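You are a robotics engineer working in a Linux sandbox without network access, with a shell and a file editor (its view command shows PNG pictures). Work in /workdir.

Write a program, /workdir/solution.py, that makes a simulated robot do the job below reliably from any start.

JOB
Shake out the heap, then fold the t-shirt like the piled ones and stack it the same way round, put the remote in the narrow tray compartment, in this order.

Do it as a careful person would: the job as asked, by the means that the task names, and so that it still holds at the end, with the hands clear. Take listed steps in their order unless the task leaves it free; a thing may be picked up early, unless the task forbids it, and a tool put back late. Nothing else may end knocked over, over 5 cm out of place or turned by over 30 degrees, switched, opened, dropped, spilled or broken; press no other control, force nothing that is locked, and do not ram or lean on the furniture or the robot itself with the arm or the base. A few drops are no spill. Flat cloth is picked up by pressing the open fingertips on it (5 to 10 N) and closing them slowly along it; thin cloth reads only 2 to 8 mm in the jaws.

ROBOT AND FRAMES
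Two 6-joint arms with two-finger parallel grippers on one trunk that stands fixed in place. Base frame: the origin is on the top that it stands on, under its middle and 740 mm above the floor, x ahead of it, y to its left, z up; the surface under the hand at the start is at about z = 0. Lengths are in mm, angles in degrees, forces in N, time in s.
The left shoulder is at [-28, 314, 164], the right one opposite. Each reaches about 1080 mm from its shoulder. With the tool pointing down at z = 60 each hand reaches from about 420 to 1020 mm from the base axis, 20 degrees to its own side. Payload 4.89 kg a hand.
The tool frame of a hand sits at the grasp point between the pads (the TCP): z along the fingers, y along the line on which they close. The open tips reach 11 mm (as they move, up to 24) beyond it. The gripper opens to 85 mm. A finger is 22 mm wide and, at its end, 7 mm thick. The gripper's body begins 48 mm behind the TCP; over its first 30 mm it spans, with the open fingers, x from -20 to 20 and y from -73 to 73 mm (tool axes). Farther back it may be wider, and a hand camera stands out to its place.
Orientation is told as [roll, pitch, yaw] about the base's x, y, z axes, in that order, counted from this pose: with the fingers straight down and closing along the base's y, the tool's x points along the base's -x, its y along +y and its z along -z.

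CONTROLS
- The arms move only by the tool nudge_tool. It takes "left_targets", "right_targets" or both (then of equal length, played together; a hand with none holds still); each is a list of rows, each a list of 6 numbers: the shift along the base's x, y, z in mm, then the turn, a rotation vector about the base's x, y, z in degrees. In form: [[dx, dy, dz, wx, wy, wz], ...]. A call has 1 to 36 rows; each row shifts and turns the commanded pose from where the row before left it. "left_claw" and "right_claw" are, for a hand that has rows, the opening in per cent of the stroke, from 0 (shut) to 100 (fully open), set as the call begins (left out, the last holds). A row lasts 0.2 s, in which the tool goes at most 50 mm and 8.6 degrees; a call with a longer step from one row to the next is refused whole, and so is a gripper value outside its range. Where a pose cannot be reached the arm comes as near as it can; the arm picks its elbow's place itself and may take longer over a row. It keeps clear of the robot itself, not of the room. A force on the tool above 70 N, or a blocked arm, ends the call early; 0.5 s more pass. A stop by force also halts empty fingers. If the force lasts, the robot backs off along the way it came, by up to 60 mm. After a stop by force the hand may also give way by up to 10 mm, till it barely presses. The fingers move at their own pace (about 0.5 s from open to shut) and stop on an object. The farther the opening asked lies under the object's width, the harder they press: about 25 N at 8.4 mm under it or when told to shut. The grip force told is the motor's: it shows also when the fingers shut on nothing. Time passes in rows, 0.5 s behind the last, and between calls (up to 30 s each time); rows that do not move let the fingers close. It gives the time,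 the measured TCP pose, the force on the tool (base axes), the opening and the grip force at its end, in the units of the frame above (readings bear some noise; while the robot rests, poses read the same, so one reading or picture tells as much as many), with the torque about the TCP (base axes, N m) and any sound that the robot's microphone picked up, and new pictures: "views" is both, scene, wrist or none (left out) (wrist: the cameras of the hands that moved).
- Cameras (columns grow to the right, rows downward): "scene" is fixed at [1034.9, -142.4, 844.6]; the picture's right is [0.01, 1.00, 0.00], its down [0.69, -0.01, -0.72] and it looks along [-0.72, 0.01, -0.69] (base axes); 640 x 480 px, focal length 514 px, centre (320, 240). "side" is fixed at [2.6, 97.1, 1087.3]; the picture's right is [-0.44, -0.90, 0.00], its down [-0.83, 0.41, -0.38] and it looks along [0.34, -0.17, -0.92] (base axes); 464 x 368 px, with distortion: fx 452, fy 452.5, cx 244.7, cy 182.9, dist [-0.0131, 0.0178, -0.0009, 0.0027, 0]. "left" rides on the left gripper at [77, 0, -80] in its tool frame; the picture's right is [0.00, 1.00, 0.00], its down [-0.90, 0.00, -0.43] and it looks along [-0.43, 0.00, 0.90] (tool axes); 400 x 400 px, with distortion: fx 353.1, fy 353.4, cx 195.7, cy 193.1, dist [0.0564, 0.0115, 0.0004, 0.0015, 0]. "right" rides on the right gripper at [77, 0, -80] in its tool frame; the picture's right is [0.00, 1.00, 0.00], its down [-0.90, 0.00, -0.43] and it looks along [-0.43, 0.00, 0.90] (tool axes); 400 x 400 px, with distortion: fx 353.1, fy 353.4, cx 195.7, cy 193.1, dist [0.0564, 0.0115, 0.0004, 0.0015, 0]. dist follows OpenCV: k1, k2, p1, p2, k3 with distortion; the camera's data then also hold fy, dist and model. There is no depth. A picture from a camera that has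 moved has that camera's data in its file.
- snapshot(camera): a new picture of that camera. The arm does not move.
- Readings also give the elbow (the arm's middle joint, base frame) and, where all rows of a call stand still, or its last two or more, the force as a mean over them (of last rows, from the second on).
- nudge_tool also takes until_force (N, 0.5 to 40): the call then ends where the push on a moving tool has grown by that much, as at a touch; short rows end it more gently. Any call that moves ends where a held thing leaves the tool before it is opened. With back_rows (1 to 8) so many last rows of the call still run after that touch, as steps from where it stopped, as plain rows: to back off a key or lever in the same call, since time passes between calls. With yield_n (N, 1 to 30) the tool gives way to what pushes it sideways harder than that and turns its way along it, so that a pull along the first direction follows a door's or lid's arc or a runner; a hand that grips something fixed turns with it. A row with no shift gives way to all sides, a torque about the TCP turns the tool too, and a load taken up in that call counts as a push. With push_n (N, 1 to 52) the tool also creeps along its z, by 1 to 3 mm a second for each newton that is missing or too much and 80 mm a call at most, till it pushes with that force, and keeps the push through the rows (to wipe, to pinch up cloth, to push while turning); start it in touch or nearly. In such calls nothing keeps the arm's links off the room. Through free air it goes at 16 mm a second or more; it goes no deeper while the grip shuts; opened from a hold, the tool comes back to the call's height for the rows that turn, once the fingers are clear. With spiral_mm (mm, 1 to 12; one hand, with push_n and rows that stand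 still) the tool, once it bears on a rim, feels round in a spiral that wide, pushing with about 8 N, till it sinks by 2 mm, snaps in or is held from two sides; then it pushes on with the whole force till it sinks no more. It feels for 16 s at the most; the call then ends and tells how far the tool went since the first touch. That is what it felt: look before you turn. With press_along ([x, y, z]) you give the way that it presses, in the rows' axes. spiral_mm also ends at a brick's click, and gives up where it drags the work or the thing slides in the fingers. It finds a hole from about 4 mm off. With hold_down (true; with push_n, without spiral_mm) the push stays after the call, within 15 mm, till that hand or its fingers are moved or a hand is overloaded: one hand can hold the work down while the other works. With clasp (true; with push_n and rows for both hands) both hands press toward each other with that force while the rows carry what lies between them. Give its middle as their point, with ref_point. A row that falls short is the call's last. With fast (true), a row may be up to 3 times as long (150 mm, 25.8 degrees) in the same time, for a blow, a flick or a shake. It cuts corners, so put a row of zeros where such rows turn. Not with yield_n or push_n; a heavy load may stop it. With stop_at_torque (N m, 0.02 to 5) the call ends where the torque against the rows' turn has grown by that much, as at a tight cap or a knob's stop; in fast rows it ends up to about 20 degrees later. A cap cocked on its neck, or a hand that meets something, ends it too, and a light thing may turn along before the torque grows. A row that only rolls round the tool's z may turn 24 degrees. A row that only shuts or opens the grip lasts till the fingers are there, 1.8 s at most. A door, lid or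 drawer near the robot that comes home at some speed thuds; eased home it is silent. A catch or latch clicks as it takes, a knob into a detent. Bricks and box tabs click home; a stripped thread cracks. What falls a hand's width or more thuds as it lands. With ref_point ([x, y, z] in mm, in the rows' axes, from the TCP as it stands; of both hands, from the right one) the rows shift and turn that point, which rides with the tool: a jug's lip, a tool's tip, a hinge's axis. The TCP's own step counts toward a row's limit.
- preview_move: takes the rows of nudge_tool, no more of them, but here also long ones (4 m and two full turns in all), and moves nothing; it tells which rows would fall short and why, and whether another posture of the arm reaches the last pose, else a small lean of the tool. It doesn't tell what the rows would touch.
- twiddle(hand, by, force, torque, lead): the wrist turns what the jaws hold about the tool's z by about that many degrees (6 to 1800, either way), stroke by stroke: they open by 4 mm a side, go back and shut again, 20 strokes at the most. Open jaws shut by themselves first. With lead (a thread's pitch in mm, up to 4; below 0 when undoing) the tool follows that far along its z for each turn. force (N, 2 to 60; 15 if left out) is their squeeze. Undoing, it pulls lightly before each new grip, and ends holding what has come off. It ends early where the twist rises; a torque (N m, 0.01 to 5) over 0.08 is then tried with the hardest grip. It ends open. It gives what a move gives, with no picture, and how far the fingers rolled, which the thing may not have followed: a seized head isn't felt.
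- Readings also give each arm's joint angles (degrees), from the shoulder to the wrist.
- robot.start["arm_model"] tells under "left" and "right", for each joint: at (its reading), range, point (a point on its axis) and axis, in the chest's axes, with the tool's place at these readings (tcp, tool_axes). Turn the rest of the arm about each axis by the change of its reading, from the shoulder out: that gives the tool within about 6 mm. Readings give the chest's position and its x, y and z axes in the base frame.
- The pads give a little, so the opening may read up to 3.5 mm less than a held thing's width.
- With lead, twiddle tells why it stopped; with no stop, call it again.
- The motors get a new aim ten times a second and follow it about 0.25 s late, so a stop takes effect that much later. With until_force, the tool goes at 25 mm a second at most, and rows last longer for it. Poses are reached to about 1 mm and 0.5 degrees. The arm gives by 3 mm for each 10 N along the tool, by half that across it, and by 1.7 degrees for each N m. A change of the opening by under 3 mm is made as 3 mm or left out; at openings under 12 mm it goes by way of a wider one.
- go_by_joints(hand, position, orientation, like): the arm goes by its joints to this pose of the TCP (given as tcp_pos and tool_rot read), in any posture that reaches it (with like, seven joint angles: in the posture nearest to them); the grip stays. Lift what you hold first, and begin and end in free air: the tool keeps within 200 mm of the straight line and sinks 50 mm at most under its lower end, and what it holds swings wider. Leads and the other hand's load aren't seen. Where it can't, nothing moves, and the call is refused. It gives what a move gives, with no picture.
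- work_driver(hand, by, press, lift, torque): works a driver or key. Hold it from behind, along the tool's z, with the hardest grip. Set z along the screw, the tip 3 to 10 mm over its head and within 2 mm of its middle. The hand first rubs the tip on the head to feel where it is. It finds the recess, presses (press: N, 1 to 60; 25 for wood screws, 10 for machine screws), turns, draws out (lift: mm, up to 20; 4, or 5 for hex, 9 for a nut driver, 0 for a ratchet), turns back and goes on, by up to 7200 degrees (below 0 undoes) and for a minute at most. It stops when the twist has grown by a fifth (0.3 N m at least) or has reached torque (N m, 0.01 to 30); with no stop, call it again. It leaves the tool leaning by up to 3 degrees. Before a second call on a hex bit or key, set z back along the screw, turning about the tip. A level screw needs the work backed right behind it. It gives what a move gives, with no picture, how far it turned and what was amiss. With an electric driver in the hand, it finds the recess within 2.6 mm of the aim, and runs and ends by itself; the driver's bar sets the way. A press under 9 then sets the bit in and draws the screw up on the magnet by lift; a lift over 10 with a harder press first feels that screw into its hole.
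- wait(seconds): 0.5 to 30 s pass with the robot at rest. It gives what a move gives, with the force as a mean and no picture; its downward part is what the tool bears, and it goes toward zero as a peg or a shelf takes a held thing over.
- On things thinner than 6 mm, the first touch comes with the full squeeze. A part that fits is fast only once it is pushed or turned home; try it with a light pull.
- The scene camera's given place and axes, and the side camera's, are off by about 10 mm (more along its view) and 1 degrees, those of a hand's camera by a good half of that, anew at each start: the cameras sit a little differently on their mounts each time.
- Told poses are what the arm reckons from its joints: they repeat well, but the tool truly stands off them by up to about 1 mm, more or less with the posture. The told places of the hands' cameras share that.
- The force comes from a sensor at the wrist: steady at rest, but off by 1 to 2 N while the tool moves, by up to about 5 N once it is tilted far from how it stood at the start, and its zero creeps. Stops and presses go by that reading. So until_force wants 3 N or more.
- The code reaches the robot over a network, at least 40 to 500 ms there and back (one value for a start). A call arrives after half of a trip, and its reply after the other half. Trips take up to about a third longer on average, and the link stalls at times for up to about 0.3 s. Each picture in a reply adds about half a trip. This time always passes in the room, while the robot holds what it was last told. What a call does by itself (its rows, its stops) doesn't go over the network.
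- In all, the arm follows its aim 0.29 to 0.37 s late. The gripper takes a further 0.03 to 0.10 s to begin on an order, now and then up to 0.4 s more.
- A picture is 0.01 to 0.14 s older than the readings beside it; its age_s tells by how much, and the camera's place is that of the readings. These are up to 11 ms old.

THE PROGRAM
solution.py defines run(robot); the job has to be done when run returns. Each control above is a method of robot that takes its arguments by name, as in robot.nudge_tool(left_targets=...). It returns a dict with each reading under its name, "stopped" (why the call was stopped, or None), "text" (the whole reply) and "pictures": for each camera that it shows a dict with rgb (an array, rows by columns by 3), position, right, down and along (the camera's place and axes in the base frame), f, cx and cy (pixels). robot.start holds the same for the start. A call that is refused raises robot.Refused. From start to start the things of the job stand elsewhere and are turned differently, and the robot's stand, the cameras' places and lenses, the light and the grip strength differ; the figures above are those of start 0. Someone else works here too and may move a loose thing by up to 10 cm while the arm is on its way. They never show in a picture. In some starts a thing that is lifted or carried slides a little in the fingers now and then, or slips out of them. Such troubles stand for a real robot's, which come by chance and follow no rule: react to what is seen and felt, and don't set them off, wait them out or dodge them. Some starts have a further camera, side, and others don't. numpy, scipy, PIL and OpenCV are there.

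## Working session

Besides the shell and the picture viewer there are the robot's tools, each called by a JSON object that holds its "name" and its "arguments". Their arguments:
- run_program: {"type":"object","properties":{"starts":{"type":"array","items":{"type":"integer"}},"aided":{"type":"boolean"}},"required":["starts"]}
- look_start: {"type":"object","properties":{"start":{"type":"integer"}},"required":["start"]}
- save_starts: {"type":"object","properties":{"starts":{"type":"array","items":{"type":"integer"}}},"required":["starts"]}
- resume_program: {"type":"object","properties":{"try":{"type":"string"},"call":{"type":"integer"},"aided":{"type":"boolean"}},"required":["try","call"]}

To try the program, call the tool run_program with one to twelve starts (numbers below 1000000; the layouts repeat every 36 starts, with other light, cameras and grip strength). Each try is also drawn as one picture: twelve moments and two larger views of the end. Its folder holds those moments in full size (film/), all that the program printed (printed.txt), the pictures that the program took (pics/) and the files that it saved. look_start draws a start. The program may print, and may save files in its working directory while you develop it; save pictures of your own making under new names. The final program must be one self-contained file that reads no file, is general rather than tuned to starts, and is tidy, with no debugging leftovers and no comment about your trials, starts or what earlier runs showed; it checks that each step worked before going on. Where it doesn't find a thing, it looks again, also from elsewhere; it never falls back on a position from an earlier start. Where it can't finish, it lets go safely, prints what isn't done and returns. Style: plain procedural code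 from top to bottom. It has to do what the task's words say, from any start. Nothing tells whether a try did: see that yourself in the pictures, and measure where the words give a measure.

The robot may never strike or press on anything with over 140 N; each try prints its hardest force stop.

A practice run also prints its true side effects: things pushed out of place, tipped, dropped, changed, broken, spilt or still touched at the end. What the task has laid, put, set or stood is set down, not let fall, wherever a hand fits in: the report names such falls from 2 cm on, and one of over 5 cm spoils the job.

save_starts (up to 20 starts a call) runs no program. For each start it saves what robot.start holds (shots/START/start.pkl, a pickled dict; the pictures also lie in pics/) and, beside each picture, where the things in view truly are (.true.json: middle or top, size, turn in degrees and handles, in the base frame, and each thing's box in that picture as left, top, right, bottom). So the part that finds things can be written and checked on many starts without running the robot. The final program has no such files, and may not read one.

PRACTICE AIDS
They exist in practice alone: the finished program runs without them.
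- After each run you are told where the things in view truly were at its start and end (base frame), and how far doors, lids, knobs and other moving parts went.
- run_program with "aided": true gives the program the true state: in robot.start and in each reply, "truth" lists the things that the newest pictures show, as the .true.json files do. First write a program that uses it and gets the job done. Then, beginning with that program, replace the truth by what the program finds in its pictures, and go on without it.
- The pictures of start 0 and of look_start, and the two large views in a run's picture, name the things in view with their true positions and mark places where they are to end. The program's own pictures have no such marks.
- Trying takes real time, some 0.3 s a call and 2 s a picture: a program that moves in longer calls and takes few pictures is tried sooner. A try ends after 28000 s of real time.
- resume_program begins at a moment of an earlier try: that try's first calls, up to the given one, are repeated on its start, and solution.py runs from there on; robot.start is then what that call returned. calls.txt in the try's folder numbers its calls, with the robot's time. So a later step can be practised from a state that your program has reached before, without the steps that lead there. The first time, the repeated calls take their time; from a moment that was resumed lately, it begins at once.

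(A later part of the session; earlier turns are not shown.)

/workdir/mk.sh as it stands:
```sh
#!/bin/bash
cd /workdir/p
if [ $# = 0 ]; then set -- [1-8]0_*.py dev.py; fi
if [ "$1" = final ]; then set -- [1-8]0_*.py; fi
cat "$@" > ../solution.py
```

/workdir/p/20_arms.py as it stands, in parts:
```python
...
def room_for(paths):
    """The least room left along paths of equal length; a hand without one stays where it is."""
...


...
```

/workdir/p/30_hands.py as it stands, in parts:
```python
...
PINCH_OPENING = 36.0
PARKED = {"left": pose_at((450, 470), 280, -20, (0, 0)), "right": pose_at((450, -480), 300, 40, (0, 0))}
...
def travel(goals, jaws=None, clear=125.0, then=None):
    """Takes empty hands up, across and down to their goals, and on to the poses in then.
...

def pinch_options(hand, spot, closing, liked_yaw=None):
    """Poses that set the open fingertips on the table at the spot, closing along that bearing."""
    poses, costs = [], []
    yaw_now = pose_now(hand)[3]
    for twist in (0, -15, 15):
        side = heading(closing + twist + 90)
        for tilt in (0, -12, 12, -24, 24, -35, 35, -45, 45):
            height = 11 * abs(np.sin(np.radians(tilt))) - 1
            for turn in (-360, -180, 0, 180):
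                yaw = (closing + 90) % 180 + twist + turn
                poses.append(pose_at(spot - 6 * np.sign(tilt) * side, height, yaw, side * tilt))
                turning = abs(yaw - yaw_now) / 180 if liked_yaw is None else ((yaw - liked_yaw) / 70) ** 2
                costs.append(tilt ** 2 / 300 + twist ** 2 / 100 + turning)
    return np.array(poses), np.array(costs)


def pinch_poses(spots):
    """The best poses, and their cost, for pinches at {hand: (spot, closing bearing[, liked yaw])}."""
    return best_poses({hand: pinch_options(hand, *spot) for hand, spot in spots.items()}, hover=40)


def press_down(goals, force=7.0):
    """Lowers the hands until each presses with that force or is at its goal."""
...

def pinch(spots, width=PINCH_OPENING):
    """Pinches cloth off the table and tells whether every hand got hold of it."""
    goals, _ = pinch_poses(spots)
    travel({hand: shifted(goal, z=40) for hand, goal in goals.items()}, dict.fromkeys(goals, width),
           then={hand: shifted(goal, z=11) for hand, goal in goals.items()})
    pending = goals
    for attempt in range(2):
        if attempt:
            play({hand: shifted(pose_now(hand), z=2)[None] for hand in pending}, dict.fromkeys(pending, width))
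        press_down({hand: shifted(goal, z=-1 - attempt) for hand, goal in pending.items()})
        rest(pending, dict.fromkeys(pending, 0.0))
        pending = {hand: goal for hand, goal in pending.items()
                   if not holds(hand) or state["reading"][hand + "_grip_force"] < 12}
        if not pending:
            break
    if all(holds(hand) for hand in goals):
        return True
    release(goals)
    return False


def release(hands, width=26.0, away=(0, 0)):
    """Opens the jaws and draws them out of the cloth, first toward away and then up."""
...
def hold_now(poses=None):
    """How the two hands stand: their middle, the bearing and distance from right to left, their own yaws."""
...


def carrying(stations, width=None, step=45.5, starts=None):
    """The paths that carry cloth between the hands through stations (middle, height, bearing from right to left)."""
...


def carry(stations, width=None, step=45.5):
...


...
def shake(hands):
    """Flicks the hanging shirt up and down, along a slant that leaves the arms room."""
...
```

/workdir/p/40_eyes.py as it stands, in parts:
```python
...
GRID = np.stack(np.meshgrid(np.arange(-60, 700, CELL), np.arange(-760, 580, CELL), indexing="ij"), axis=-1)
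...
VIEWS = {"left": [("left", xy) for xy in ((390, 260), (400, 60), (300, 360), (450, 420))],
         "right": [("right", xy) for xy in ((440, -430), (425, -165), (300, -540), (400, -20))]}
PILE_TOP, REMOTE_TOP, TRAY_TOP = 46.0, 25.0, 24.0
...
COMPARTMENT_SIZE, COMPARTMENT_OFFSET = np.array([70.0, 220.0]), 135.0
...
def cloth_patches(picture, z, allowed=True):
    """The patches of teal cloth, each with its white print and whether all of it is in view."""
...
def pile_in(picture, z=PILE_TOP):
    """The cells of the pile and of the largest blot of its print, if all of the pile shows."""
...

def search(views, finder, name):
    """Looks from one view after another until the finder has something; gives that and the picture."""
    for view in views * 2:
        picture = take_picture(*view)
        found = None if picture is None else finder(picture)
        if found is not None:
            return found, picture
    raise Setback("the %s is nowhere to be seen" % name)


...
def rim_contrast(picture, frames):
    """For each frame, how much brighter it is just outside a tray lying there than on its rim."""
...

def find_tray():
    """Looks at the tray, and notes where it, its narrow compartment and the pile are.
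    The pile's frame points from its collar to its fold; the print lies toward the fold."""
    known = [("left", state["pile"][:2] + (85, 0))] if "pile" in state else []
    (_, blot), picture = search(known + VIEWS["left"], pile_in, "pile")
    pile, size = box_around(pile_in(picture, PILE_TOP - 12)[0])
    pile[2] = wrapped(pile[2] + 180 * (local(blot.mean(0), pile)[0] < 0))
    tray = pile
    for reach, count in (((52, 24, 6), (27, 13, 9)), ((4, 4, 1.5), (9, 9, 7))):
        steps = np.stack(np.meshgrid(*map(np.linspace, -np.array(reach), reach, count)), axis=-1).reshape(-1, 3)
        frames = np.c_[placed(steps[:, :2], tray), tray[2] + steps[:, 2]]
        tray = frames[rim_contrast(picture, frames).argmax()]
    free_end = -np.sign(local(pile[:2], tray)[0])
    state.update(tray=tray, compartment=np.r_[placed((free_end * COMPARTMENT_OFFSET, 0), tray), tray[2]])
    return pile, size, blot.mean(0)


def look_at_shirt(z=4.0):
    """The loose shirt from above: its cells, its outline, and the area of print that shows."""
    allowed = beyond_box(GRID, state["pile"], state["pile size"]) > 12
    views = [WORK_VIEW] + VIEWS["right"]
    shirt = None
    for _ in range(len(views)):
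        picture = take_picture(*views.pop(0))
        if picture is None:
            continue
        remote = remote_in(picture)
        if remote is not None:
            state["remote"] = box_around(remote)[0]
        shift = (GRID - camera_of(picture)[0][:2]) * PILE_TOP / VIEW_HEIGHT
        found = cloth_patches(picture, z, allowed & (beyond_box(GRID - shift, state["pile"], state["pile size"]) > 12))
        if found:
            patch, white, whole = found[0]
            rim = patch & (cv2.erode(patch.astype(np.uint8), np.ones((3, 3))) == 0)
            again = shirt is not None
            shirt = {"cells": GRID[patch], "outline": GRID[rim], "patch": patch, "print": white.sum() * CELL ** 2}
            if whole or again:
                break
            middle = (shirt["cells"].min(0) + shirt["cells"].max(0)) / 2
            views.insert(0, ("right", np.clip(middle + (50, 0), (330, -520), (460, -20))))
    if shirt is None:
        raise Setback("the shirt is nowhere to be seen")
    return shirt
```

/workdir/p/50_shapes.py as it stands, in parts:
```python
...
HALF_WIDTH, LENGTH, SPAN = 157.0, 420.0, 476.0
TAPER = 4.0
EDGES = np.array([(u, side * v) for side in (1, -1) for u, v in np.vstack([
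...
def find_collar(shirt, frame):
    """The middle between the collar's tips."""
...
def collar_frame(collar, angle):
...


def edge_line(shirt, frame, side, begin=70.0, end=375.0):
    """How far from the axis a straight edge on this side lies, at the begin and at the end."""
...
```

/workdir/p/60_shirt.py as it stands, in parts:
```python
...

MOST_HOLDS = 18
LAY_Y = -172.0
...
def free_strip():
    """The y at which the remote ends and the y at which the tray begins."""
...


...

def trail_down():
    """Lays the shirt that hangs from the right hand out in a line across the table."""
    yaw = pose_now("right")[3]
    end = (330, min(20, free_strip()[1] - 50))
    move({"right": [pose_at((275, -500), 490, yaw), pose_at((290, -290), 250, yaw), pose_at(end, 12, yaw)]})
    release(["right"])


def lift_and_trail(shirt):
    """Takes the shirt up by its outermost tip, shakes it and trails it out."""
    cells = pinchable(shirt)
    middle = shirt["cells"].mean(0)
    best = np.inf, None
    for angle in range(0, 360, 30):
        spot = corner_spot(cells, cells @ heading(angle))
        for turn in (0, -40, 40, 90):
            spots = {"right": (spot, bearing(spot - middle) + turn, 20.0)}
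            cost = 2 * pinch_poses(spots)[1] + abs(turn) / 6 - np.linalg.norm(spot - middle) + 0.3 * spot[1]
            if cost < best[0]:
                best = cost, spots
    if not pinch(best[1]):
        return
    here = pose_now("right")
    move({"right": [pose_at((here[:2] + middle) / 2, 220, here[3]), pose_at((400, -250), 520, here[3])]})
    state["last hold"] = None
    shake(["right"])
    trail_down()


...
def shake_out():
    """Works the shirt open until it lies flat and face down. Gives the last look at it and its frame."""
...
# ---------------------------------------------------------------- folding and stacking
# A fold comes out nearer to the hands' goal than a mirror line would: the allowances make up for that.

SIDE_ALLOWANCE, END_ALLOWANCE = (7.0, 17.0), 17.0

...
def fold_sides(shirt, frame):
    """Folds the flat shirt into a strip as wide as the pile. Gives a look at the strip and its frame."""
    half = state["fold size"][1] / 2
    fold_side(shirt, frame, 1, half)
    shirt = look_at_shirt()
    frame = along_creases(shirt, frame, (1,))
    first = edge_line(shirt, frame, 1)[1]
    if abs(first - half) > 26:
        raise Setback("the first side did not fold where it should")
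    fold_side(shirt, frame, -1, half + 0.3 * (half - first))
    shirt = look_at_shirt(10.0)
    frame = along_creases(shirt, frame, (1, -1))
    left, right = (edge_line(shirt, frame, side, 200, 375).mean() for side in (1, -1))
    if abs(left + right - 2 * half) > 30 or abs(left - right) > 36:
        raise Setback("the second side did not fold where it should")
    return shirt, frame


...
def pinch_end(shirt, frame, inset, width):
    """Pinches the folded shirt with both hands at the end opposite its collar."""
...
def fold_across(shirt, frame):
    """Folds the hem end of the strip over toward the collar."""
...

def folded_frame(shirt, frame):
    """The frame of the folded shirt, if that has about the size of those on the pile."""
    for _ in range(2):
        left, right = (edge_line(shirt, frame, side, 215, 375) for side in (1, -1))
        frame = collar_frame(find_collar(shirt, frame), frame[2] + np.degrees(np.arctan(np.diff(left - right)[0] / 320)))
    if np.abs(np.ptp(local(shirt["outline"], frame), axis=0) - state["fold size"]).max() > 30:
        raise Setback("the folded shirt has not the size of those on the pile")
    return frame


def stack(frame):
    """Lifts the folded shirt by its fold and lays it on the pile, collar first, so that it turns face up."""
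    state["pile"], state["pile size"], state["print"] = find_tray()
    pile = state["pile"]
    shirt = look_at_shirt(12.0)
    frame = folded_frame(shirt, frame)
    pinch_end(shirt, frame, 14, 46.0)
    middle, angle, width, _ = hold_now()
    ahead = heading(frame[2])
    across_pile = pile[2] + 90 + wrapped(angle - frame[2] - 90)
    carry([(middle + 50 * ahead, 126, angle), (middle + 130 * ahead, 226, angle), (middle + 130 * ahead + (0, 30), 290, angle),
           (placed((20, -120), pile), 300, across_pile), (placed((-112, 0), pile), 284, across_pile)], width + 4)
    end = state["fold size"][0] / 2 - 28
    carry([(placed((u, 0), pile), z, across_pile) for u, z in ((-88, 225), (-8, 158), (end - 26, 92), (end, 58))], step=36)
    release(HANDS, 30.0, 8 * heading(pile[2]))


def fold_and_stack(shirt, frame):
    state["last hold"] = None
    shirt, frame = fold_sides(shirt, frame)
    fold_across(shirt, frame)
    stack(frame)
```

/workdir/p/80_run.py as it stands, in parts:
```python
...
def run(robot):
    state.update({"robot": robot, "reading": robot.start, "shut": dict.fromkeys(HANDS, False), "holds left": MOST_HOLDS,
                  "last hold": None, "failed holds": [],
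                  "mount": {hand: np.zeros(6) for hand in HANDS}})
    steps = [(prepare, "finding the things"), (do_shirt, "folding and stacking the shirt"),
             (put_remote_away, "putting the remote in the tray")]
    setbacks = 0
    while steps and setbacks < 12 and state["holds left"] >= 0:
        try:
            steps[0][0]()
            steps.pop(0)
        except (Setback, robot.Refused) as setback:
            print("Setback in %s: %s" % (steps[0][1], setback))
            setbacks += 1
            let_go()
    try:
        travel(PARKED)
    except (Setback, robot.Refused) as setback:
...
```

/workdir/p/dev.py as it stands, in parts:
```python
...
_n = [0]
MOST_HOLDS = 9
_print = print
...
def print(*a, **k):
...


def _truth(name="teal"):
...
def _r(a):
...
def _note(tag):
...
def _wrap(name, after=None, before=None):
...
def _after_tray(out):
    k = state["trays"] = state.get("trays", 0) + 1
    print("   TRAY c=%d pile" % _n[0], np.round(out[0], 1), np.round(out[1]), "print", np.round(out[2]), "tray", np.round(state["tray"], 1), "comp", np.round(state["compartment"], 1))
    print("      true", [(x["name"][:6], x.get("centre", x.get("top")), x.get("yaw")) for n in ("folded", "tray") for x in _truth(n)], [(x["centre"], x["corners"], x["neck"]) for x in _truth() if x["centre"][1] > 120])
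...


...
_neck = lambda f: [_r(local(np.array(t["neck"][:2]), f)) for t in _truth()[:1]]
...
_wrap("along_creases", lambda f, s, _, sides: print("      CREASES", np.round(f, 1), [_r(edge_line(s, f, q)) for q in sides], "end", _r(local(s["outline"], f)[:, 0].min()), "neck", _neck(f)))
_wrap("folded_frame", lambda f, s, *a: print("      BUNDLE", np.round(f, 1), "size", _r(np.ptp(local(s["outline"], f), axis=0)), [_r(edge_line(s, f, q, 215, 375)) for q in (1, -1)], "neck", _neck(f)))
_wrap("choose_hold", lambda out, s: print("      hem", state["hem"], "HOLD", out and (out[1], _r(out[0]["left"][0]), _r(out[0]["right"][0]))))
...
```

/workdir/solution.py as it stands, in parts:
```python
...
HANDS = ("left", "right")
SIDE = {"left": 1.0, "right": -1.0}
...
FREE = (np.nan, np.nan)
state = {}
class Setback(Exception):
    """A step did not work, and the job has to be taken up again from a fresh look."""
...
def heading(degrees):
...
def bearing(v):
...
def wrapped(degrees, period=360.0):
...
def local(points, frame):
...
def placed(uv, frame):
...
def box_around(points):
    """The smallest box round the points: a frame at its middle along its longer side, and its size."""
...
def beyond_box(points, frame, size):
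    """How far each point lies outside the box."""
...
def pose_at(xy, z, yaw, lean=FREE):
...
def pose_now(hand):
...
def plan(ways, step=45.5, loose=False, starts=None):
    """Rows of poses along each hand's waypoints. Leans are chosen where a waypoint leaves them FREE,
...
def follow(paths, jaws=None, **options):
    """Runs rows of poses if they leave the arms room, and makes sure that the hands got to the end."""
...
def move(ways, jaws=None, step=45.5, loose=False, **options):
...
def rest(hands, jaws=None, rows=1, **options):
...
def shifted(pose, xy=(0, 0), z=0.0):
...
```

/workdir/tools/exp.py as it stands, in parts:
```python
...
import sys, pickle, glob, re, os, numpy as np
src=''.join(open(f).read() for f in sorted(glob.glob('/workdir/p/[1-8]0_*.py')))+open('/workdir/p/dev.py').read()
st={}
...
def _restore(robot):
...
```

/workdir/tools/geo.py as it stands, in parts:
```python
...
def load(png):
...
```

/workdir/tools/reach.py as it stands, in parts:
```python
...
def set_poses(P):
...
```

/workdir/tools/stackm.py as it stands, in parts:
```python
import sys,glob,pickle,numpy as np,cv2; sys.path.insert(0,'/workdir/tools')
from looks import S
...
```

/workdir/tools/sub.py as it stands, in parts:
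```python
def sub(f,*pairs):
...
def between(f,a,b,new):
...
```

```bash
cd /workdir && cat tools/sub.py && cat tools/reach.py | head -40 && cat > /tmp/ed5.py <<'E'
import sys; sys.path.insert(0,'/workdir/tools')
from sub import sub, between
S='/workdir/p/60_shirt.py'; E='/workdir/p/40_eyes.py'; H='/workdir/p/30_hands.py'; R='/workdir/p/80_run.py'; P='/workdir/p/50_shapes.py'; M='/workdir/p/70_remote.py'
sub(P,'TAPER = 4.0','TAPER = 10.0')
sub(S,'SIDE_ALLOWANCE, END_ALLOWANCE = (7.0, 17.0), 17.0','SIDE_ALLOWANCE, END_ALLOWANCE = (0.0, 18.0), 11.0')
sub(S,'''# A fold comes out nearer to the hands' goal than a mirror line would: the allowances make up for that.
''','''# A fold comes out nearer to the hands' goal than a mirror line would: the allowances make up for that.
# The strip is folded a little narrower at the hem, so that the hem half hides under the collar half.
''')
between(S,'def folded_frame(',None,'''def folded_frame(shirt, frame):
    """The frame and the length of the folded shirt, if that has about the size of those on the pile."""
    for _ in range(2):
        left, right = (edge_line(shirt, frame, side, 215, 375) for side in (1, -1))
        frame = collar_frame(find_collar(shirt, frame), frame[2] + np.degrees(np.arctan(np.diff(left - right)[0] / 320)))
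    size = np.ptp(local(shirt["outline"], frame), axis=0)
    if np.abs(size - state["pile size"]).max() > 26:
        raise Setback("the folded shirt has not the size of those on the pile")
    return frame, size[0]


def laying_on_pile(length, starts=None):
    """The paths that lay the hanging shirt on the pile. The hands lean back, so that the fold comes down flat."""
    pile = state["pile"]
    _, _, width, yaws = hold_now(starts)
    begin, end = 14 - length / 2, length / 2 - 20
    ways = {}
    for hand, aside in (("left", 10), ("right", -25)):
        leans = [FREE, FREE] + [placed((lean, aside), pile) - pile[:2] for lean in (39, 52)]
        stations = (begin, length + 37), (begin + 97, length - 60), (end - 32, 100), (end, 62)
        ways[hand] = [pose_at(placed((u, SIDE[hand] * width / 2), pile), z, yaws[hand] + pile[2] + 90, lean)
                      for (u, z), lean in zip(stations, leans)]
    return plan(ways, 34, starts=starts)


def stack(frame):
    """Lifts the folded shirt by its fold and lays it on the pile, collar first, so that it turns face up."""
    find_pile()
    pile = state["pile"]
    shirt = look_at_shirt(12.0)
    frame, length = folded_frame(shirt, frame)
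    pinch_end(shirt, frame, 14, 46.0)
    middle, angle, width, _ = hold_now()
    ahead = heading(frame[2])
    state["near pile"] = True
    carry([(middle + 50 * ahead, 126, angle), (middle + 130 * ahead, 226, angle), (middle + 130 * ahead + (0, 30), 310, angle),
           (placed((20, -120), pile), 320, pile[2] + 90), (placed((14 - length / 2, 0), pile), 315, pile[2] + 90)], width + 4)
    follow(laying_on_pile(length))
    rest(HANDS, dict.fromkeys(HANDS, 24.0))
    move({hand: [shifted(pose_now(hand), 36 * heading(pile[2]), 8)] for hand in HANDS}, step=20)
    release(HANDS, 24.0, 10 * heading(pile[2]))


def stack_flaw():
    """The worst flaw of the shirt on the pile, as a part of what is allowed. Flaws are: reaching beyond
    the pile, an edge that bulges, a print off the middle, and print that is hidden in wrinkles."""
    (cells, printed), _ = search(pile_views(), stack_in, "pile")
    if not len(printed):
        return np.inf
    u, v = cells.T
    edges = [[np.max(across, where=np.abs(along - mark) < 4, initial=0) for mark in np.linspace(-half, half, 20)]
             for across, along, half in ((v, u, 80), (-v, u, 80), (u, v, 60))]
    return max((np.abs(cells) - state["pile size"] / 2).max() / 20,
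               (np.max(edges, axis=1) - np.percentile(edges, 25, axis=1)).max() / 14,
               np.abs(printed.mean(0) - (12, 0)).max() / 28,
               (1 - len(printed) / len(state["print"])) / 0.22)


def take_off_pile():
    """Takes a shirt that lies badly on the pile back to the table."""
    for spot in ((-50, 0), (50, 0), (0, -55), (0, 55)):
        (cells, printed), _ = search(pile_views(), stack_in, "pile")
        if len(printed) and np.abs(printed.mean(0) - state["print"].mean(0)).max() < 6:
            break
        if pinch({"right": (placed(spot, state["pile"]), state["pile"][2] + 90, 20.0)}, 50.0, PILE_TOP):
            here = pose_now("right")
            move({"right": [pose_at(here, 300, here[3]), pose_at((400, 100), 520, here[3])]})
            shake_and_trail()
            break
    state["near pile"] = False


def do_shirt():
    """Shakes out, folds and stacks the shirt, and begins anew where it comes to lie badly on the pile."""
    while True:
        if state["near pile"]:
            take_off_pile()
        shirt, frame = shake_out()
        state["last hold"] = None
        shirt, frame = fold_sides(shirt, frame)
        fold_across(shirt, frame)
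        stack(frame)
        state["flaws"].append(stack_flaw())
        if state["flaws"][-1] < 0.9 + 0.12 * len(state["flaws"]):
            return
        if len(state["flaws"]) == MOST_STACKINGS:
            print("Not done: the shirt does not lie neatly on the pile")
            return


''')
sub(S,'MOST_HOLDS = 18','MOST_HOLDS, MOST_STACKINGS = 36, 4')
between(S,'def trail_down():','def lift_and_trail(','''def shake_and_trail():
    """Shakes the shirt that hangs from the right hand, and lays it out in a line across the table."""
    yaw = pose_now("right")[3]
    move({"right": [pose_at((400, -250), 520, yaw)]})
    state["last hold"] = None
    shake(["right"])
    end = (330, min(20, free_strip()[1] - 50))
    move({"right": [pose_at((275, -500), 490, yaw), pose_at((290, -290), 250, yaw), pose_at(end, 12, yaw)]})
    release(["right"])


''')
sub(S,'''    if not pinch(best[1]):
        return
    here = pose_now("right")
    move({"right": [pose_at((here[:2] + middle) / 2, 220, here[3]), pose_at((400, -250), 520, here[3])]})
    state["last hold"] = None
    shake(["right"])
    trail_down()
''','''    if pinch(best[1]):
        here = pose_now("right")
        shake_and_trail([pose_at((here[:2] + middle) / 2, 220, here[3])])
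''')
sub(S,'''def shake_and_trail():
    """Shakes the shirt that hangs from the right hand, and lays it out in a line across the table."""
    yaw = pose_now("right")[3]
    move({"right": [pose_at((400, -250), 520, yaw)]})
''','''def shake_and_trail(way_up):
    """Lifts the shirt in the right hand, shakes it, and lays it out in a line across the table."""
    yaw = pose_now("right")[3]
    move({"right": way_up + [pose_at((400, -250), 520, yaw)]})
''')
sub(S,'''            move({"right": [pose_at(here, 300, here[3]), pose_at((400, 100), 520, here[3])]})
            shake_and_trail()
''','''            shake_and_trail([pose_at(here, 300, here[3]), pose_at((400, 100), 520, here[3])])
''')
sub(S,'''        (cells, printed), _ = search(pile_views(), stack_in, "pile")
        if len(printed) and np.abs(printed.mean(0) - state["print"].mean(0)).max() < 6:
            break
''','''        (_, printed), _ = search(pile_views(), stack_in, "pile")
        if len(printed) and np.abs(printed.mean(0) - state["print"].mean(0)).max() < 6:
            break
        travel({"left": PARKED["left"]})
''')
s=open(S).read().replace('state["fold size"]','state["pile size"]'); open(S,'w').write(s)
sub(H,'''def pinch_options(hand, spot, closing, liked_yaw=None):
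    """Poses that set the open fingertips on the table at the spot, closing along that bearing."""''','''def pinch_options(hand, level, spot, closing, liked_yaw=None):
    """Poses that set the open fingertips on that level at the spot, closing along that bearing."""''')
sub(H,'height = 11 * abs(np.sin(np.radians(tilt))) - 1','height = level + 11 * abs(np.sin(np.radians(tilt))) - 1')
sub(H,'def pinch_poses(spots):','def pinch_poses(spots, level=0.0):')
sub(H,'pinch_options(hand, *spot)','pinch_options(hand, level, *spot)')
sub(H,'''def pinch(spots, width=PINCH_OPENING):
    """Pinches cloth off the table and tells whether every hand got hold of it."""
    goals, _ = pinch_poses(spots)
    travel({hand: shifted(goal, z=40) for hand, goal in goals.items()}, dict.fromkeys(goals, width),
           then={hand: shifted(goal, z=11) for hand, goal in goals.items()})''','''def pinch(spots, width=PINCH_OPENING, level=0.0):
    """Pinches cloth off a top at that level, and tells whether every hand got hold of it."""
    goals, _ = pinch_poses(spots, level)
    travel({hand: shifted(goal, z=40) for hand, goal in goals.items()}, dict.fromkeys(goals, width), 125 + level,
           {hand: shifted(goal, z=11 + level / 2) for hand, goal in goals.items()})''')
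sub(E,'''def search(views, finder, name):''','''def stack_in(picture):
    """The cells of the cloth that lies where the pile is, and of its print, in the pile's frame."""
    for patch, white, whole in cloth_patches(picture, PILE_TOP + 12):
        if whole and beyond_box(GRID[patch], state["pile"], state["pile size"]).min() < -50:
            return local(GRID[patch], state["pile"]), local(GRID[white], state["pile"])
    return None


def pile_views():
    return ([("left", state["pile"][:2] + (85, 0))] if "pile" in state else []) + VIEWS["left"]


def search(views, finder, name):''')
between(E,'def find_tray():','def look_at_shirt(','''def find_tray():
    """Looks at the tray, and notes where it and its narrow compartment are. Gives the pile's frame and size,
    and the picture. The pile's frame points from its collar to its fold; the print lies toward the fold."""
    (_, blot), picture = search(pile_views(), pile_in, "pile")
    pile, size = box_around(pile_in(picture, PILE_TOP - 12)[0])
    pile[2] = wrapped(pile[2] + 180 * (local(blot.mean(0), pile)[0] < 0))
    if state["flaws"] and abs(wrapped(pile[2] - state["pile"][2])) > 90:
        pile[2] = wrapped(pile[2] + 180)
    tray = pile
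    for reach, count in (((52, 24, 6), (27, 13, 9)), ((4, 4, 1.5), (9, 9, 7))):
        steps = np.stack(np.meshgrid(*map(np.linspace, -np.array(reach), reach, count)), axis=-1).reshape(-1, 3)
        frames = np.c_[placed(steps[:, :2], tray), tray[2] + steps[:, 2]]
        tray = frames[rim_contrast(picture, frames).argmax()]
    free_end = -np.sign(local(pile[:2], tray)[0])
    state.update(tray=tray, compartment=np.r_[placed((free_end * COMPARTMENT_OFFSET, 0), tray), tray[2]])
    return pile, size, picture


def find_pile():
    """Notes how the bare pile lies, and where its print is."""
    state["pile"], state["pile size"], picture = find_tray()
    state["print"] = stack_in(picture)[1]


''')
sub(E,'''    if state["flaws"] and abs(wrapped(pile[2] - state["pile"][2])) > 90:
        pile[2] = wrapped(pile[2] + 180)
''','')
sub(R,'''    state["pile"], state["pile size"], state["print"] = find_tray()
    state["fold size"] = state["pile size"]


def do_shirt():
    fold_and_stack(*shake_out())
''','''    find_pile()
''')
sub(R,'''"last hold": None, "failed holds": [],
''','''"last hold": None, "failed holds": [], "near pile": False, "flaws": [],
''')
D='/workdir/p/dev.py'
sub(D,'"print", np.round(out[2]), ','')
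sub(D,'''_wrap("folded_frame", lambda f, s, *a: print("      BUNDLE", np.round(f, 1), "size", _r(np.ptp(local(s["outline"], f), axis=0)), [_r(edge_line(s, f, q, 215, 375)) for q in (1, -1)], "neck", _neck(f)))''',
'''_wrap("folded_frame", lambda o, s, *a: [print("      BUNDLE", np.round(f, 1), "size", _r(np.ptp(local(s["outline"], f), axis=0)), [_r(edge_line(s, f, q, 215, 375)) for q in (1, -1)], "neck", _neck(f)) for f in o[:1]])


def _after_flaw(out):
    k = len(state["flaws"])
    cells, printed = stack_in(state["last picture"])
    print("RESULT flaw %.2f c=%d" % (out, _n[0]), "over", _r(np.r_[-cells.min(0), cells.max(0)] - np.tile(state["pile size"], 2) / 2), "print", len(printed), "of", len(state["print"]), "at", _r(printed.mean(0)) if len(printed) else None,
          [("corners", _r(local(np.array(x["corners"])[:, :2], state["pile"])), "neck", _r(local(np.array(x["neck"][:2]), state["pile"])), x["top_z"]) for x in _truth()])
    _pickle.dump({"picture": state["last picture"], "truth": _truth(""), "state": {k: v for k, v in state.items() if k not in ("robot", "reading", "last picture")}}, open("stack%02d.pkl" % k, "wb"))


_wrap("stack_flaw", _after_flaw)
_wrap("take_off_pile", None, lambda: _note("TAKE OFF"))''')
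sub(D,'MOST_HOLDS = 9','MOST_HOLDS, MOST_STACKINGS = 14, 2')
E
python3 /tmp/ed5.py && ./mk.sh && python3 -c "import ast;ast.parse(open('/workdir/solution.py').read())"
```

```text
def sub(f,*pairs):
    s=open(f).read()
    for a,b in zip(pairs[::2],pairs[1::2]):
        assert s.count(a)==1,(f,a,s.count(a))
        s=s.replace(a,b)
    open(f,'w').write(s)
def between(f,a,b,new):
    s=open(f).read(); i=s.index(a); j=s.index(b,i) if b else len(s)
    open(f,'w').write(s[:i]+new+s[j:])
import sys, pickle, glob, numpy as np
src=''.join(open(f).read() for f in sorted(glob.glob('/workdir/p/[1-8]0_*.py')))
exec(src)
def set_poses(P):
    rd={}
    for h,p in P.items():
        ax=tool_axes(p)[0]; turn=Rotation.from_matrix(ax*[-1,1,-1])
        rd[h+'_tool_rot']=turn.as_euler('xyz',degrees=True); rd[h+'_tcp_pos']=p[:3]-TIP_LENGTH*ax[:,2]; rd[h+'_joint angles']=[0]*6+[SIDE[h]*p[3]]; rd[h+'_opening']=3.
    state['reading']=rd
set_poses({'left':PARKED['left'],'right':np.array([451,-165,458,0,25,0.])})
if __name__=='__main__':
  A=lambda *a:np.array(a,float)
  def c(l,r):
    ang=90+wrapped(bearing(l-r)-90)
    P,cost=pinch_poses({'left':(l,ang,ang-90),'right':(r,ang,ang-90)})
    return '%5.1f'%cost
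  print('hem at -y: left near, right far; rows near x, cols y')
  for x in (175,200,230): print(x,[c(A(x,y),A(x+285,y-40)) for y in (-380,-340,-300,-260)])
  print('hem at +y: left far, right near')
  for x in (175,200,230): print(x,[c(A(x+285,y+40),A(x,y)) for y in (-80,-40,0,40)])
  print('strip end: rows x, cols yc')
  for x in (150,165,180,195):
    print(x,['%5.1f'%pinch_poses({h:(A(x,y+SIDE[h]*62),0,-SIDE[h]*90) for h in HANDS})[1] for y in (-120,-150,-180,-210,-240)],['%5.1f'%pinch_poses({h:(A(x,y+SIDE[h]*62),90,0) for h in HANDS})[1] for y in (-120,-150,-180,-210,-240)])
  print('side folds')
  for x in (150,165,180):
    for side in (1,-1):
      print(x,side,[min(float('%5.1f'%pinch_poses({'left':(sp[k],90),'right':(sp[1-k],90)})[1]) for k in (0,1)) for y in (-150,-170,-190,-210) for sp in [(A(x,y+side*143),A(x+300,y+side*228))]])
  P={'left':A(469,-87,448,2,0,0),'right':A(470,-350,448,1,0,0)}; set_poses(P)
  for d in ((0,0),(50,50),(-20,-10)): print(d,[arm_shape(h,shifted(P[h],(d[0],0),d[1]))[1] for h in HANDS],room_for({h:shifted(P[h],(d[0],0),d[1])[None] for h in HANDS}))
  for yaw in (67,-113): print(yaw,[np.round(arm_shape('right',pose_at((473,-537),z,yaw,(0,0)))[1]) for z in (10,50,125,200,263)])
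```

```bash
cd /workdir && python3 - <<'E'
import sys; sys.path.insert(0,'/workdir/tools')
from sub import sub
sub('/workdir/p/40_eyes.py','''    tray = pile
    for reach''','''    before = state.get("tray", pile)[2]
    tray = np.r_[pile[:2], before + wrapped(pile[2] - before, 90)]
    for reach''')
E
cat > tools/flaw.py <<'E'
import sys,glob,pickle,numpy as np; sys.path.insert(0,'/workdir/tools')
from looks import S
st=S['state']
for r in sys.argv[1:]:
    fs=sorted(glob.glob(r+'/tray*.pkl')); ds=[pickle.load(open(f,'rb')) for f in fs]
    on=[i for i,d in enumerate(ds) if any('own_corners' in t and t['centre'][1]>120 and t['centre'][2]>45 for t in d['truth'])]
    if not on: continue
    d=ds[on[0]]; st.update(d['state'])
    st['print']=S['stack_in']((ds[on[0]-1] if on[0] else pickle.load(open('runs/016_start14/tray02.pkl','rb')))['picture'])[1]
    cells,printed=S['stack_in'](d['picture']); u,v=cells.T
    edges=[[np.max(a,where=np.abs(b-m)<4,initial=0) for m in np.linspace(-h,h,20)] for a,b,h in ((v,u,80),(-v,u,80),(u,v,60))]
    S['search']=lambda *a:((cells,printed),None)
    print(r,'%.2f'%S['stack_flaw'](),'over %.0f'%(np.abs(cells)-st['pile size']/2).max(),'bulge',np.round(np.max(edges,1)-np.percentile(edges,25,axis=1)),'print',np.round(printed.mean(0)),'%.2f'%(len(printed)/len(st['print'])),np.round(st['print'].mean(0)))
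E
python3 tools/flaw.py runs/016_start* runs/017_start14 runs/018_start14
cat > /tmp/lay.py <<'E'
import sys,json,glob; sys.path.insert(0,'/workdir/tools')
from reach import *
A=lambda *a:np.array(a,float)
out=[]
for s in range(36):
    d=json.load(open('/workdir/shots/%d/pics/000_scene.true.json'%s)); d=d if isinstance(d,list) else d['things']
    t=max([t for t in d if t['name']=='folded t-shirt'],key=lambda t:t['centre'][2])
    pile=A(*t['centre'][:2],wrapped(t['yaw']-90,180)); state['pile']=pile
    res=[]
    for length,w in ((215,112),(228,125)):
        P={'left':A(354,-165+w/2,10,-89,0,12),'right':A(356,-165-w/2,13,91,0,-24)}; set_poses(P)
        middle,angle,width,_=hold_now(); ahead=heading(0)
        p1=carrying([(middle + 50 * ahead, 126, angle), (middle + 130 * ahead, 226, angle), (middle + 130 * ahead + (0, 30), 310, angle),
           (placed((20, -120), pile), 320, pile[2] + 90), (placed((14 - length / 2, 0), pile), 315, pile[2] + 90)], width + 4)
        r1=room_for(p1).min(); set_poses({h:p1[h][-1] for h in HANDS})
        p2=laying_on_pile(length); r2=room_for(p2).min(); set_poses({h:p2[h][-1] for h in HANDS})
        p3=plan({hand: [shifted(pose_now(hand), 36 * heading(pile[2]), 8)] for hand in HANDS},20); r3=room_for(p3).min()
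        res.append([round(r1),round(r2),round(r3),len(p2['left'])])
    print(s,pile,res)
E
python3 /tmp/lay.py
```

```text
runs/016_start12 0.88 over 17 bulge [12.  2.  4.] print [ 8. -3.] 0.95 [41. -2.]
runs/016_start14 0.99 over 20 bulge [10. 10.  3.] print [  6. -26.] 0.89 [40. -2.]
runs/016_start16 0.66 over 12 bulge [2. 9. 2.] print [  2. -16.] 1.01 [39. -2.]
runs/016_start17 1.05 over 16 bulge [15.  2.  6.] print [  8. -20.] 0.99 [38. -3.]
runs/016_start18 0.75 over 15 bulge [3. 2. 1.] print [-3. -1.] 1.03 [40. -1.]
runs/016_start20 0.84 over 15 bulge [ 6. 12.  4.] print [25. -4.] 0.92 [40. -1.]
runs/016_start21 1.22 over 24 bulge [14.  5.  4.] print [ 16. -14.] 0.91 [40. -3.]
runs/017_start14 1.17 over 18 bulge [9. 5. 5.] print [ 21. -13.] 0.74 [40. -2.]
runs/018_start14 0.93 over 14 bulge [13.  5.  1.] print [  5. -19.] 0.94 [40. -2.]
0 [305. 270.  -2.] [[56, 38, 38, 16], [53, 50, 50, 14]]
1 [293. 213.   4.] [[52, 38, 38, 14], [52, 50, 50, 14]]Traceback (most recent call last):
  File "/tmp/lay.py", line 7, in <module>
    t=max([t for t in d if t['name']=='folded t-shirt'],key=lambda t:t['centre'][2])
ValueError: max() iterable argument is empty
```

```bash
cd /workdir && sed -i "s|d=json.load(open('/workdir/shots/%d/pics/000_scene.true.json'%s)); d=d if isinstance(d,list) else d\['things'\]|d=sum([(lambda d:d if isinstance(d,list) else d['things'])(json.load(open(f))) for f in glob.glob('/workdir/shots/%d/pics/*.true.json'%s)],[])|; s|t=max(\[t for t in d if t\['name'\]=='folded t-shirt'\],key=lambda t:t\['centre'\]\[2\])|t=max([t for t in d if t['name']=='folded t-shirt'],key=lambda t:t['centre'][2],default=None)\n    if t is None: print(s,'none'); continue|" /tmp/lay.py && python3 /tmp/lay.py
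```

```text
0 [305. 270.  -2.] [[56, 38, 38, 16], [53, 50, 50, 14]]
1 [293. 213.   4.] [[52, 38, 38, 14], [52, 50, 50, 14]]
2 none
3 [318. 247.  -4.] [[47, 38, 38, 15], [57, 50, 50, 15]]
4 none
5 [314. 215.  -1.] [[47, 38, 38, 16], [52, 50, 50, 15]]
6 none
7 [294. 220.   9.] [[55, 38, 38, 15], [51, 50, 50, 15]]
8 [315. 215.  -1.] [[47, 38, 38, 16], [53, 50, 50, 15]]
9 none
10 [311. 220.   7.] [[52, 38, 38, 16], [50, 50, 50, 14]]
11 [306. 230.  11.] [[47, 38, 38, 15], [48, 50, 50, 15]]
12 [291. 298. -11.] [[54, 38, 38, 14], [47, 50, 50, 14]]
13 [312. 213.   8.] [[51, 38, 38, 16], [51, 50, 50, 14]]
14 none
15 none
16 [304. 255. -10.] [[50, 38, 38, 14], [51, 50, 50, 14]]
17 [295. 229.  10.] [[55, 38, 38, 15], [49, 50, 50, 15]]
18 [294. 225. -13.] [[45, 38, 38, 16], [52, 50, 50, 14]]
19 [291. 234.  -6.] [[42, 38, 38, 15], [54, 50, 50, 15]]
20 none
21 [327. 246.   0.] [[47, 38, 38, 16], [56, 50, 50, 15]]
22 [307. 230.   2.] [[56, 38, 38, 15], [51, 50, 50, 14]]
23 none
24 [290. 221.   3.] [[52, 38, 38, 14], [52, 50, 50, 14]]
25 none
26 none
27 none
28 none
29 [314. 209.   2.] [[47, 38, 38, 14], [56, 50, 50, 15]]
30 [306. 213.   9.] [[50, 38, 38, 16], [51, 50, 50, 15]]
31 none
32 [285. 236. -11.] [[46, 38, 38, 14], [53, 50, 50, 14]]
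33 [293. 240.   0.] [[55, 38, 38, 16], [51, 50, 50, 15]]
34 [299. 264. -12.] [[47, 38, 38, 14], [54, 50, 50, 14]]
35 none
```

```bash
cd /workdir && ./mk.sh && timeout 500 python3 tools/mock.py 0 2>&1 | tail -12; tail -25 /tmp/mock/log.txt | cut -c1-200
cat > p/e14.py <<'E'

def peek(tag):
    rest(HANDS, views="scene")
    _note(tag)
    t = _truth()[0]
    print("      own", _r(t["own_corners"]), "neck", _r(t["neck"]), "corners", _r(t["corners"]), "top", t["top_z"], "centre", t["centre"])


def run(robot):
    _restore(robot)
    state.update({"flaws": [], "near pile": False})
    stack(collar_frame(np.array([570., -160]), 0))
    stack_flaw()
    peek("laid")
    travel({"left": PARKED["left"]})
    pile = state["pile"]
    for u, v in ((85, -45), (85, 45), (20, 0)):
        goal = pose_at(placed((u, v), pile), 48, pile[2], (0, 0))
        travel({"right": shifted(goal, z=42)}, {"right": 60.0}, 130)
        press_down({"right": goal}, 6.0)
        _note("pat")
        move({"right": [shifted(goal, z=70)]})
    state["flaws"].append(stack_flaw())
    peek("patted")
    take_off_pile()
    look_at_shirt()
    find_tray()
    print("RESULT", _time.strftime("%H:%M:%S"))
E
python3 tools/exp.py p/e14.py runs/016_start14/look08.pkl
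```

```text
Setback in folding and stacking the shirt: the shirt is nowhere to be seen
Setback in folding and stacking the shirt: the shirt is nowhere to be seen
Setback in folding and stacking the shirt: the shirt is nowhere to be seen
Setback in folding and stacking the shirt: the shirt is nowhere to be seen
Setback in folding and stacking the shirt: the shirt is nowhere to be seen
Setback in folding and stacking the shirt: the shirt is nowhere to be seen
Setback in folding and stacking the shirt: the shirt is nowhere to be seen
Setback in folding and stacking the shirt: the shirt is nowhere to be seen
Setback in folding and stacking the shirt: the shirt is nowhere to be seen
Setback in folding and stacking the shirt: the shirt is nowhere to be seen
Setback in folding and stacking the shirt: the shirt is nowhere to be seen
Not done: folding and stacking the shirt, putting the remote in the tray
  let go         c=176 t=384 w=16 | l [450, 470, 280, -20, 0, 0] F=[0, 0, 0] o=51.0 g=0 | r [426, -20, 458, 0, 25, 0] F=[0, 0, 0] o=85.0 g=0 | 
      look_at_shirt < shake_out < do_shirt < run
Setback in folding and stacking the shirt: the shirt is nowhere to be seen
  let go         c=188 t=403 w=16 | l [450, 470, 280, -20, 0, 0] F=[0, 0, 0] o=58.0 g=0 | r [426, -20, 458, 0, 25, 0] F=[0, 0, 0] o=85.0 g=0 | 
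      look_at_shirt < shake_out < do_shirt < run
Setback in folding and stacking the shirt: the shirt is nowhere to be seen
  let go         c=200 t=422 w=17 | l [450, 470, 280, -20, 0, 0] F=[0, 0, 0] o=65.0 g=0 | r [426, -20, 458, 0, 25, 0] F=[0, 0, 0] o=85.0 g=0 | 
      look_at_shirt < shake_out < do_shirt < run
Setback in folding and stacking the shirt: the shirt is nowhere to be seen
  let go         c=212 t=441 w=18 | l [450, 470, 280, -20, 0, 0] F=[0, 0, 0] o=72.0 g=0 | r [426, -20, 458, 0, 25, 0] F=[0, 0, 0] o=85.0 g=0 | 
      look_at_shirt < shake_out < do_shirt < run
Setback in folding and stacking the shirt: the shirt is nowhere to be seen
  let go         c=224 t=460 w=19 | l [450, 470, 280, -20, 0, 0] F=[0, 0, 0] o=79.0 g=0 | r [426, -20, 458, 0, 25, 0] F=[0, 0, 0] o=85.0 g=0 | 
      look_at_shirt < shake_out < do_shirt < run
Setback in folding and stacking the shirt: the shirt is nowhere to be seen
  let go         c=236 t=478 w=19 | l [450, 470, 280, -20, 0, 0] F=[0, 0, 0] o=85.0 g=0 | r [426, -20, 458, 0, 25, 0] F=[0, 0, 0] o=85.0 g=0 | 
      look_at_shirt < shake_out < do_shirt < run
Setback in folding and stacking the shirt: the shirt is nowhere to be seen
  let go         c=248 t=497 w=20 | l [450, 470, 280, -20, 0, 0] F=[0, 0, 0] o=85.0 g=0 | r [426, -20, 458, 0, 25, 0] F=[0, 0, 0] o=85.0 g=0 | 
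      look_at_shirt < shake_out < do_shirt < run
Setback in folding and stacking the shirt: the shirt is nowhere to be seen
  let go         c=260 t=516 w=21 | l [450, 470, 280, -20, 0, 0] F=[0, 0, 0] o=85.0 g=0 | r [426, -20, 458, 0, 25, 0] F=[0, 0, 0] o=85.0 g=0 | 
      look_at_shirt < shake_out < do_shirt < run
Not done: folding and stacking the shirt, putting the remote in the tray
  end            c=263 t=521 w=21 | l [450, 470, 280, -20, 0, 0] F=[0, 0, 0] o=85.0 g=0 | r [450, -480, 300, 40, 0, 0] F=[0, 0, 0] o=85.0 g=0 | 
runs/016_start14/look08.pkl call 119 t 312.1
```

```bash
cd /workdir && grep -nE "RESULT|BUNDLE|TAKE|Setback|TRAY" /tmp/mock/log.txt | head -12 | cut -c1-220
```

```text
8:   TRAY c=34 pile [303.5 271.4  -1.2] [221. 182.] tray [328.4 263.9  -3.2] comp [463.2 256.4  -3.2]
46:Setback in folding and stacking the shirt: the arms have no room for a move
68:Setback in folding and stacking the shirt: the shirt is nowhere to be seen
71:Setback in folding and stacking the shirt: the shirt is nowhere to be seen
74:Setback in folding and stacking the shirt: the shirt is nowhere to be seen
77:Setback in folding and stacking the shirt: the shirt is nowhere to be seen
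80:Setback in folding and stacking the shirt: the shirt is nowhere to be seen
83:Setback in folding and stacking the shirt: the shirt is nowhere to be seen
86:Setback in folding and stacking the shirt: the shirt is nowhere to be seen
89:Setback in folding and stacking the shirt: the shirt is nowhere to be seen
92:Setback in folding and stacking the shirt: the shirt is nowhere to be seen
95:Setback in folding and stacking the shirt: the shirt is nowhere to be seen
```

```bash
cd /workdir && sed -n 28,50p /tmp/mock/log.txt | cut -c1-220
```

```text
  release        c=66 t=149 w=6 | l [200, -8, 7, 0, 0, 0] F=[0, 0, 0] o=4.0 g=25 | r [200, -296, 7, 0, 33, 11] F=[0, 0, 0] o=4.0 g=25 | 
  LOOK 4         c=70 t=157 w=6 | l [450, 470, 280, -20, 0, 0] F=[0, 0, 0] o=30.0 g=0 | r [451, -165, 458, 0, 25, 0] F=[0, 0, 0] o=85.0 g=0 | 
      area 140320 print 0
      hem (array([ 352., -348.,   70.]), 0.64) HOLD ('corners', [480, 81], [526, -204])
  pinch True     c=73 t=163 w=6 | l [480, 81, -2, 9, 0, 0] F=[0, 0, 0] o=4.0 g=25 | r [526, -204, -2, 9, 0, 0] F=[0, 0, 0] o=4.0 g=25 | 
  slack 277      c=74 t=166 w=7 | l [450, -34, 450, 0, 0, 0] F=[0, 0, 0] o=4.0 g=25 | r [450, -310, 450, 0, 0, 0] F=[0, 0, 0] o=4.0 g=25 | 
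  taut 281       c=76 t=172 w=7 | l [450, -32, 450, 0, 0, 0] F=[0, 0, 0] o=4.0 g=25 | r [450, -312, 450, 0, 0, 0] F=[0, 0, 0] o=4.0 g=25 | 
  release        c=78 t=180 w=7 | l [200, -32, 7, 0, 0, 0] F=[0, 0, 0] o=4.0 g=25 | r [200, -312, 7, 0, 26, 23] F=[0, 0, 0] o=4.0 g=25 | 
  LOOK 5         c=82 t=187 w=7 | l [450, 470, 280, -20, 0, 0] F=[0, 0, 0] o=30.0 g=0 | r [451, -165, 458, 0, 25, 0] F=[0, 0, 0] o=85.0 g=0 | 
      area 140312 print 0
      hem (array([ 180., -168.,    0.]), 1.0) HOLD ('hem', [192, -26], [187, -306])
  pinch True     c=85 t=194 w=8 | l [186, -26, 0, -1, 12, 0] F=[0, 0, 0] o=4.0 g=25 | r [181, -306, 6, -1, 45, -1] F=[0, 0, 0] o=4.0 g=25 | 
  slack 269      c=86 t=198 w=8 | l [450, -38, 450, 0, 0, 0] F=[0, 0, 0] o=4.0 g=25 | r [450, -306, 450, 0, 13, 0] F=[0, 0, 0] o=4.0 g=25 | 
  taut 273       c=88 t=201 w=8 | l [450, -36, 450, 0, 0, 0] F=[0, 0, 0] o=4.0 g=25 | r [450, -308, 450, 0, 13, 0] F=[0, 0, 0] o=4.0 g=25 | 
  release        c=90 t=209 w=8 | l [170, -36, 7, 0, 13, 0] F=[0, 0, 0] o=4.0 g=25 | r [170, -308, 7, 0, 26, 23] F=[0, 0, 0] o=4.0 g=25 | 
  LOOK 6         c=94 t=217 w=8 | l [450, 470, 280, -20, 0, 0] F=[0, 0, 0] o=30.0 g=0 | r [451, -165, 458, 0, 25, 0] F=[0, 0, 0] o=85.0 g=0 | 
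      area 104620 print 0
      hem (array([ 556., -244.,  164.]), 0.92) HOLD ('sleeve and hem', [187, -302], [483, -388])
Setback in folding and stacking the shirt: the arms have no room for a move
  let go         c=94 t=217 w=9 | l [450, 470, 280, -20, 0, 0] F=[0, 0, 0] o=30.0 g=0 | r [451, -165, 458, 0, 25, 0] F=[0, 0, 0] o=85.0 g=0 | 
      follow < travel < pinch < shake_and_lay < shake_out < do_shirt < run
  LOOK 7         c=98 t=221 w=9 | l [450, 470, 280, -20, 0, 0] F=[0, 0, 0] o=37.0 g=0 | r [451, -165, 458, 0, 25, 0] F=[0, 0, 0] o=85.0 g=0 | 
      area 104620 print 0
```

```bash
cd /workdir && python3 - <<'E'
import sys; sys.path.insert(0,'/workdir/tools')
from sub import sub
sub('/workdir/p/60_shirt.py','np.abs(printed.mean(0) - (12, 0)).max() / 28','np.abs(printed.mean(0) - (10, -4)).max() / 24')
E
./mk.sh && timeout 500 python3 tools/mock.py 0 2/look06 2/look06 2/look07 2/look08 2/look09 2>&1 | head -3; grep -nE "RESULT|BUNDLE|TAKE|Setback|TRAY|CREASES" /tmp/mock/log.txt | head -12 | cut -c1-220; python3 tools/exp.py p/e14.py runs/016_start14/look08.pkl
```

```text
  !! call 66 {'left table': (17, array([ 190., -108.,   23.]))}
  !! call 67 {'left table': (17, array([ 190., -108.,   23.]))}
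RESULT flaw 1.14 c=87 over [-8, -4, -2, -4] print 1243 of 1243 at [37, -6] []
8:   TRAY c=34 pile [303.5 271.4  -1.2] [221. 182.] tray [328.4 263.9  -3.2] comp [463.2 256.4  -3.2]
25:      CREASES [ 168.5 -146.6    0.6] [[70, 80]] end 2 neck []
31:      CREASES [ 165.5 -176.     2.7] [[84, 87], [76, 79]] end -6 neck []
34:   TRAY c=74 pile [303. 273.   0.] [222. 182.] tray [328.9 263.9  -3. ] comp [463.8 256.8  -3. ]
38:      BUNDLE [ 152.1 -166.2    1.1] size [216, 170] [[88, 86], [82, 79]] neck []
41:RESULT flaw 1.14 c=87 over [-8, -4, -2, -4] print 1243 of 1243 at [37, -6] []
42:  TAKE OFF       c=87 t=193 w=7 | l [414, 273, 458, 0, 25, 0] F=[0, 0, 0] o=85.0 g=0 | r [450, -480, 300, 40, 0, 0] F=[0, 0, 0] o=24.0 g=0 | 
43:Setback in folding and stacking the shirt: the shirt is nowhere to be seen
46:Setback in folding and stacking the shirt: the shirt is nowhere to be seen
49:Setback in folding and stacking the shirt: the shirt is nowhere to be seen
52:Setback in folding and stacking the shirt: the shirt is nowhere to be seen
55:Setback in folding and stacking the shirt: the shirt is nowhere to be seen
runs/016_start14/look08.pkl call 119 t 312.1
```

```bash
cd /workdir && python3 - <<'E'
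import sys; sys.path.insert(0,'/workdir/tools')
from sub import sub
sub('/workdir/p/60_shirt.py','''        (_, printed), _ = search(pile_views(), stack_in, "pile")
        if len(printed) and np.abs(printed.mean(0) - state["print"].mean(0)).max() < 6:
            break
''','''        (cells, printed), _ = search(pile_views(), stack_in, "pile")
        same_print = len(printed) and np.abs(printed.mean(0) - state["print"].mean(0)).max() < 8
        if same_print and (np.abs(cells) - state["pile size"] / 2).max() < 8:
            break
''')
E
python3 tools/exp.py p/e14.py runs/016_start14/look08.pkl
```

```text
runs/016_start14/look08.pkl call 119 t 312.1
```

{"name": "resume_program", "arguments": {"try": "016_start14", "call": 119, "aided": true}}

```text
start 14: the program ran to its end; ended at 429 s after 45 calls; force stops 0; side effects: none; picture: runs/019_start14/film.png
truly, at the start (base frame, mm): teal t-shirt middle [351.0, -204.0, 32.0], its own corners (two of the hem, then the upper outer ends) [[436.0, -189.0, 2.0], [359.0, -209.0, 1.0], [303.0, -106.0, 1.0], [408.0, -278.0, 1.0]], the middle of its top edge [261.0, -177.0, 2.0], 20% lying open; remote middle [440.0, -481.0, 13.0], turned 119.0 degrees; narrow tray compartment top [490.0, 256.0, 4.0], turned 87.0 degrees; show tray middle [355.0, 263.0, 12.0], turned 87.0 degrees
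truly, at the end (base frame, mm): teal t-shirt middle [347.0, -121.0, 17.0], its own corners (two of the hem, then the upper outer ends) [[308.0, -318.0, 11.0], [401.0, -318.0, 14.0], [274.0, -165.0, 14.0], [335.0, -31.0, 19.0]], the middle of its top edge [288.0, 16.0, 17.0], 31% lying open; remote middle [440.0, -481.0, 13.0], turned 119.0 degrees; narrow tray compartment top [490.0, 256.0, 4.0], turned 87.0 degrees
RESULT resumed 016_start14/look08.pkl 312.1 14:16:11
RESULT flaw 0.72 c=16 over [8, 7, 10, 12] print 1374 of 1476 at [20, -15] [('corners', [[114, 89], [-101, 94], [-95, -81], [106, -92]], 'neck', [-101, -2], 89.0)]
RESULT flaw 0.70 c=29 over [6, 6, 14, 10] print 1358 of 1476 at [24, -16] [('corners', [[117, 89], [-98, 93], [-95, -82], [109, -91]], 'neck', [-99, -3], 87.0)]
RESULT 14:24:35
```

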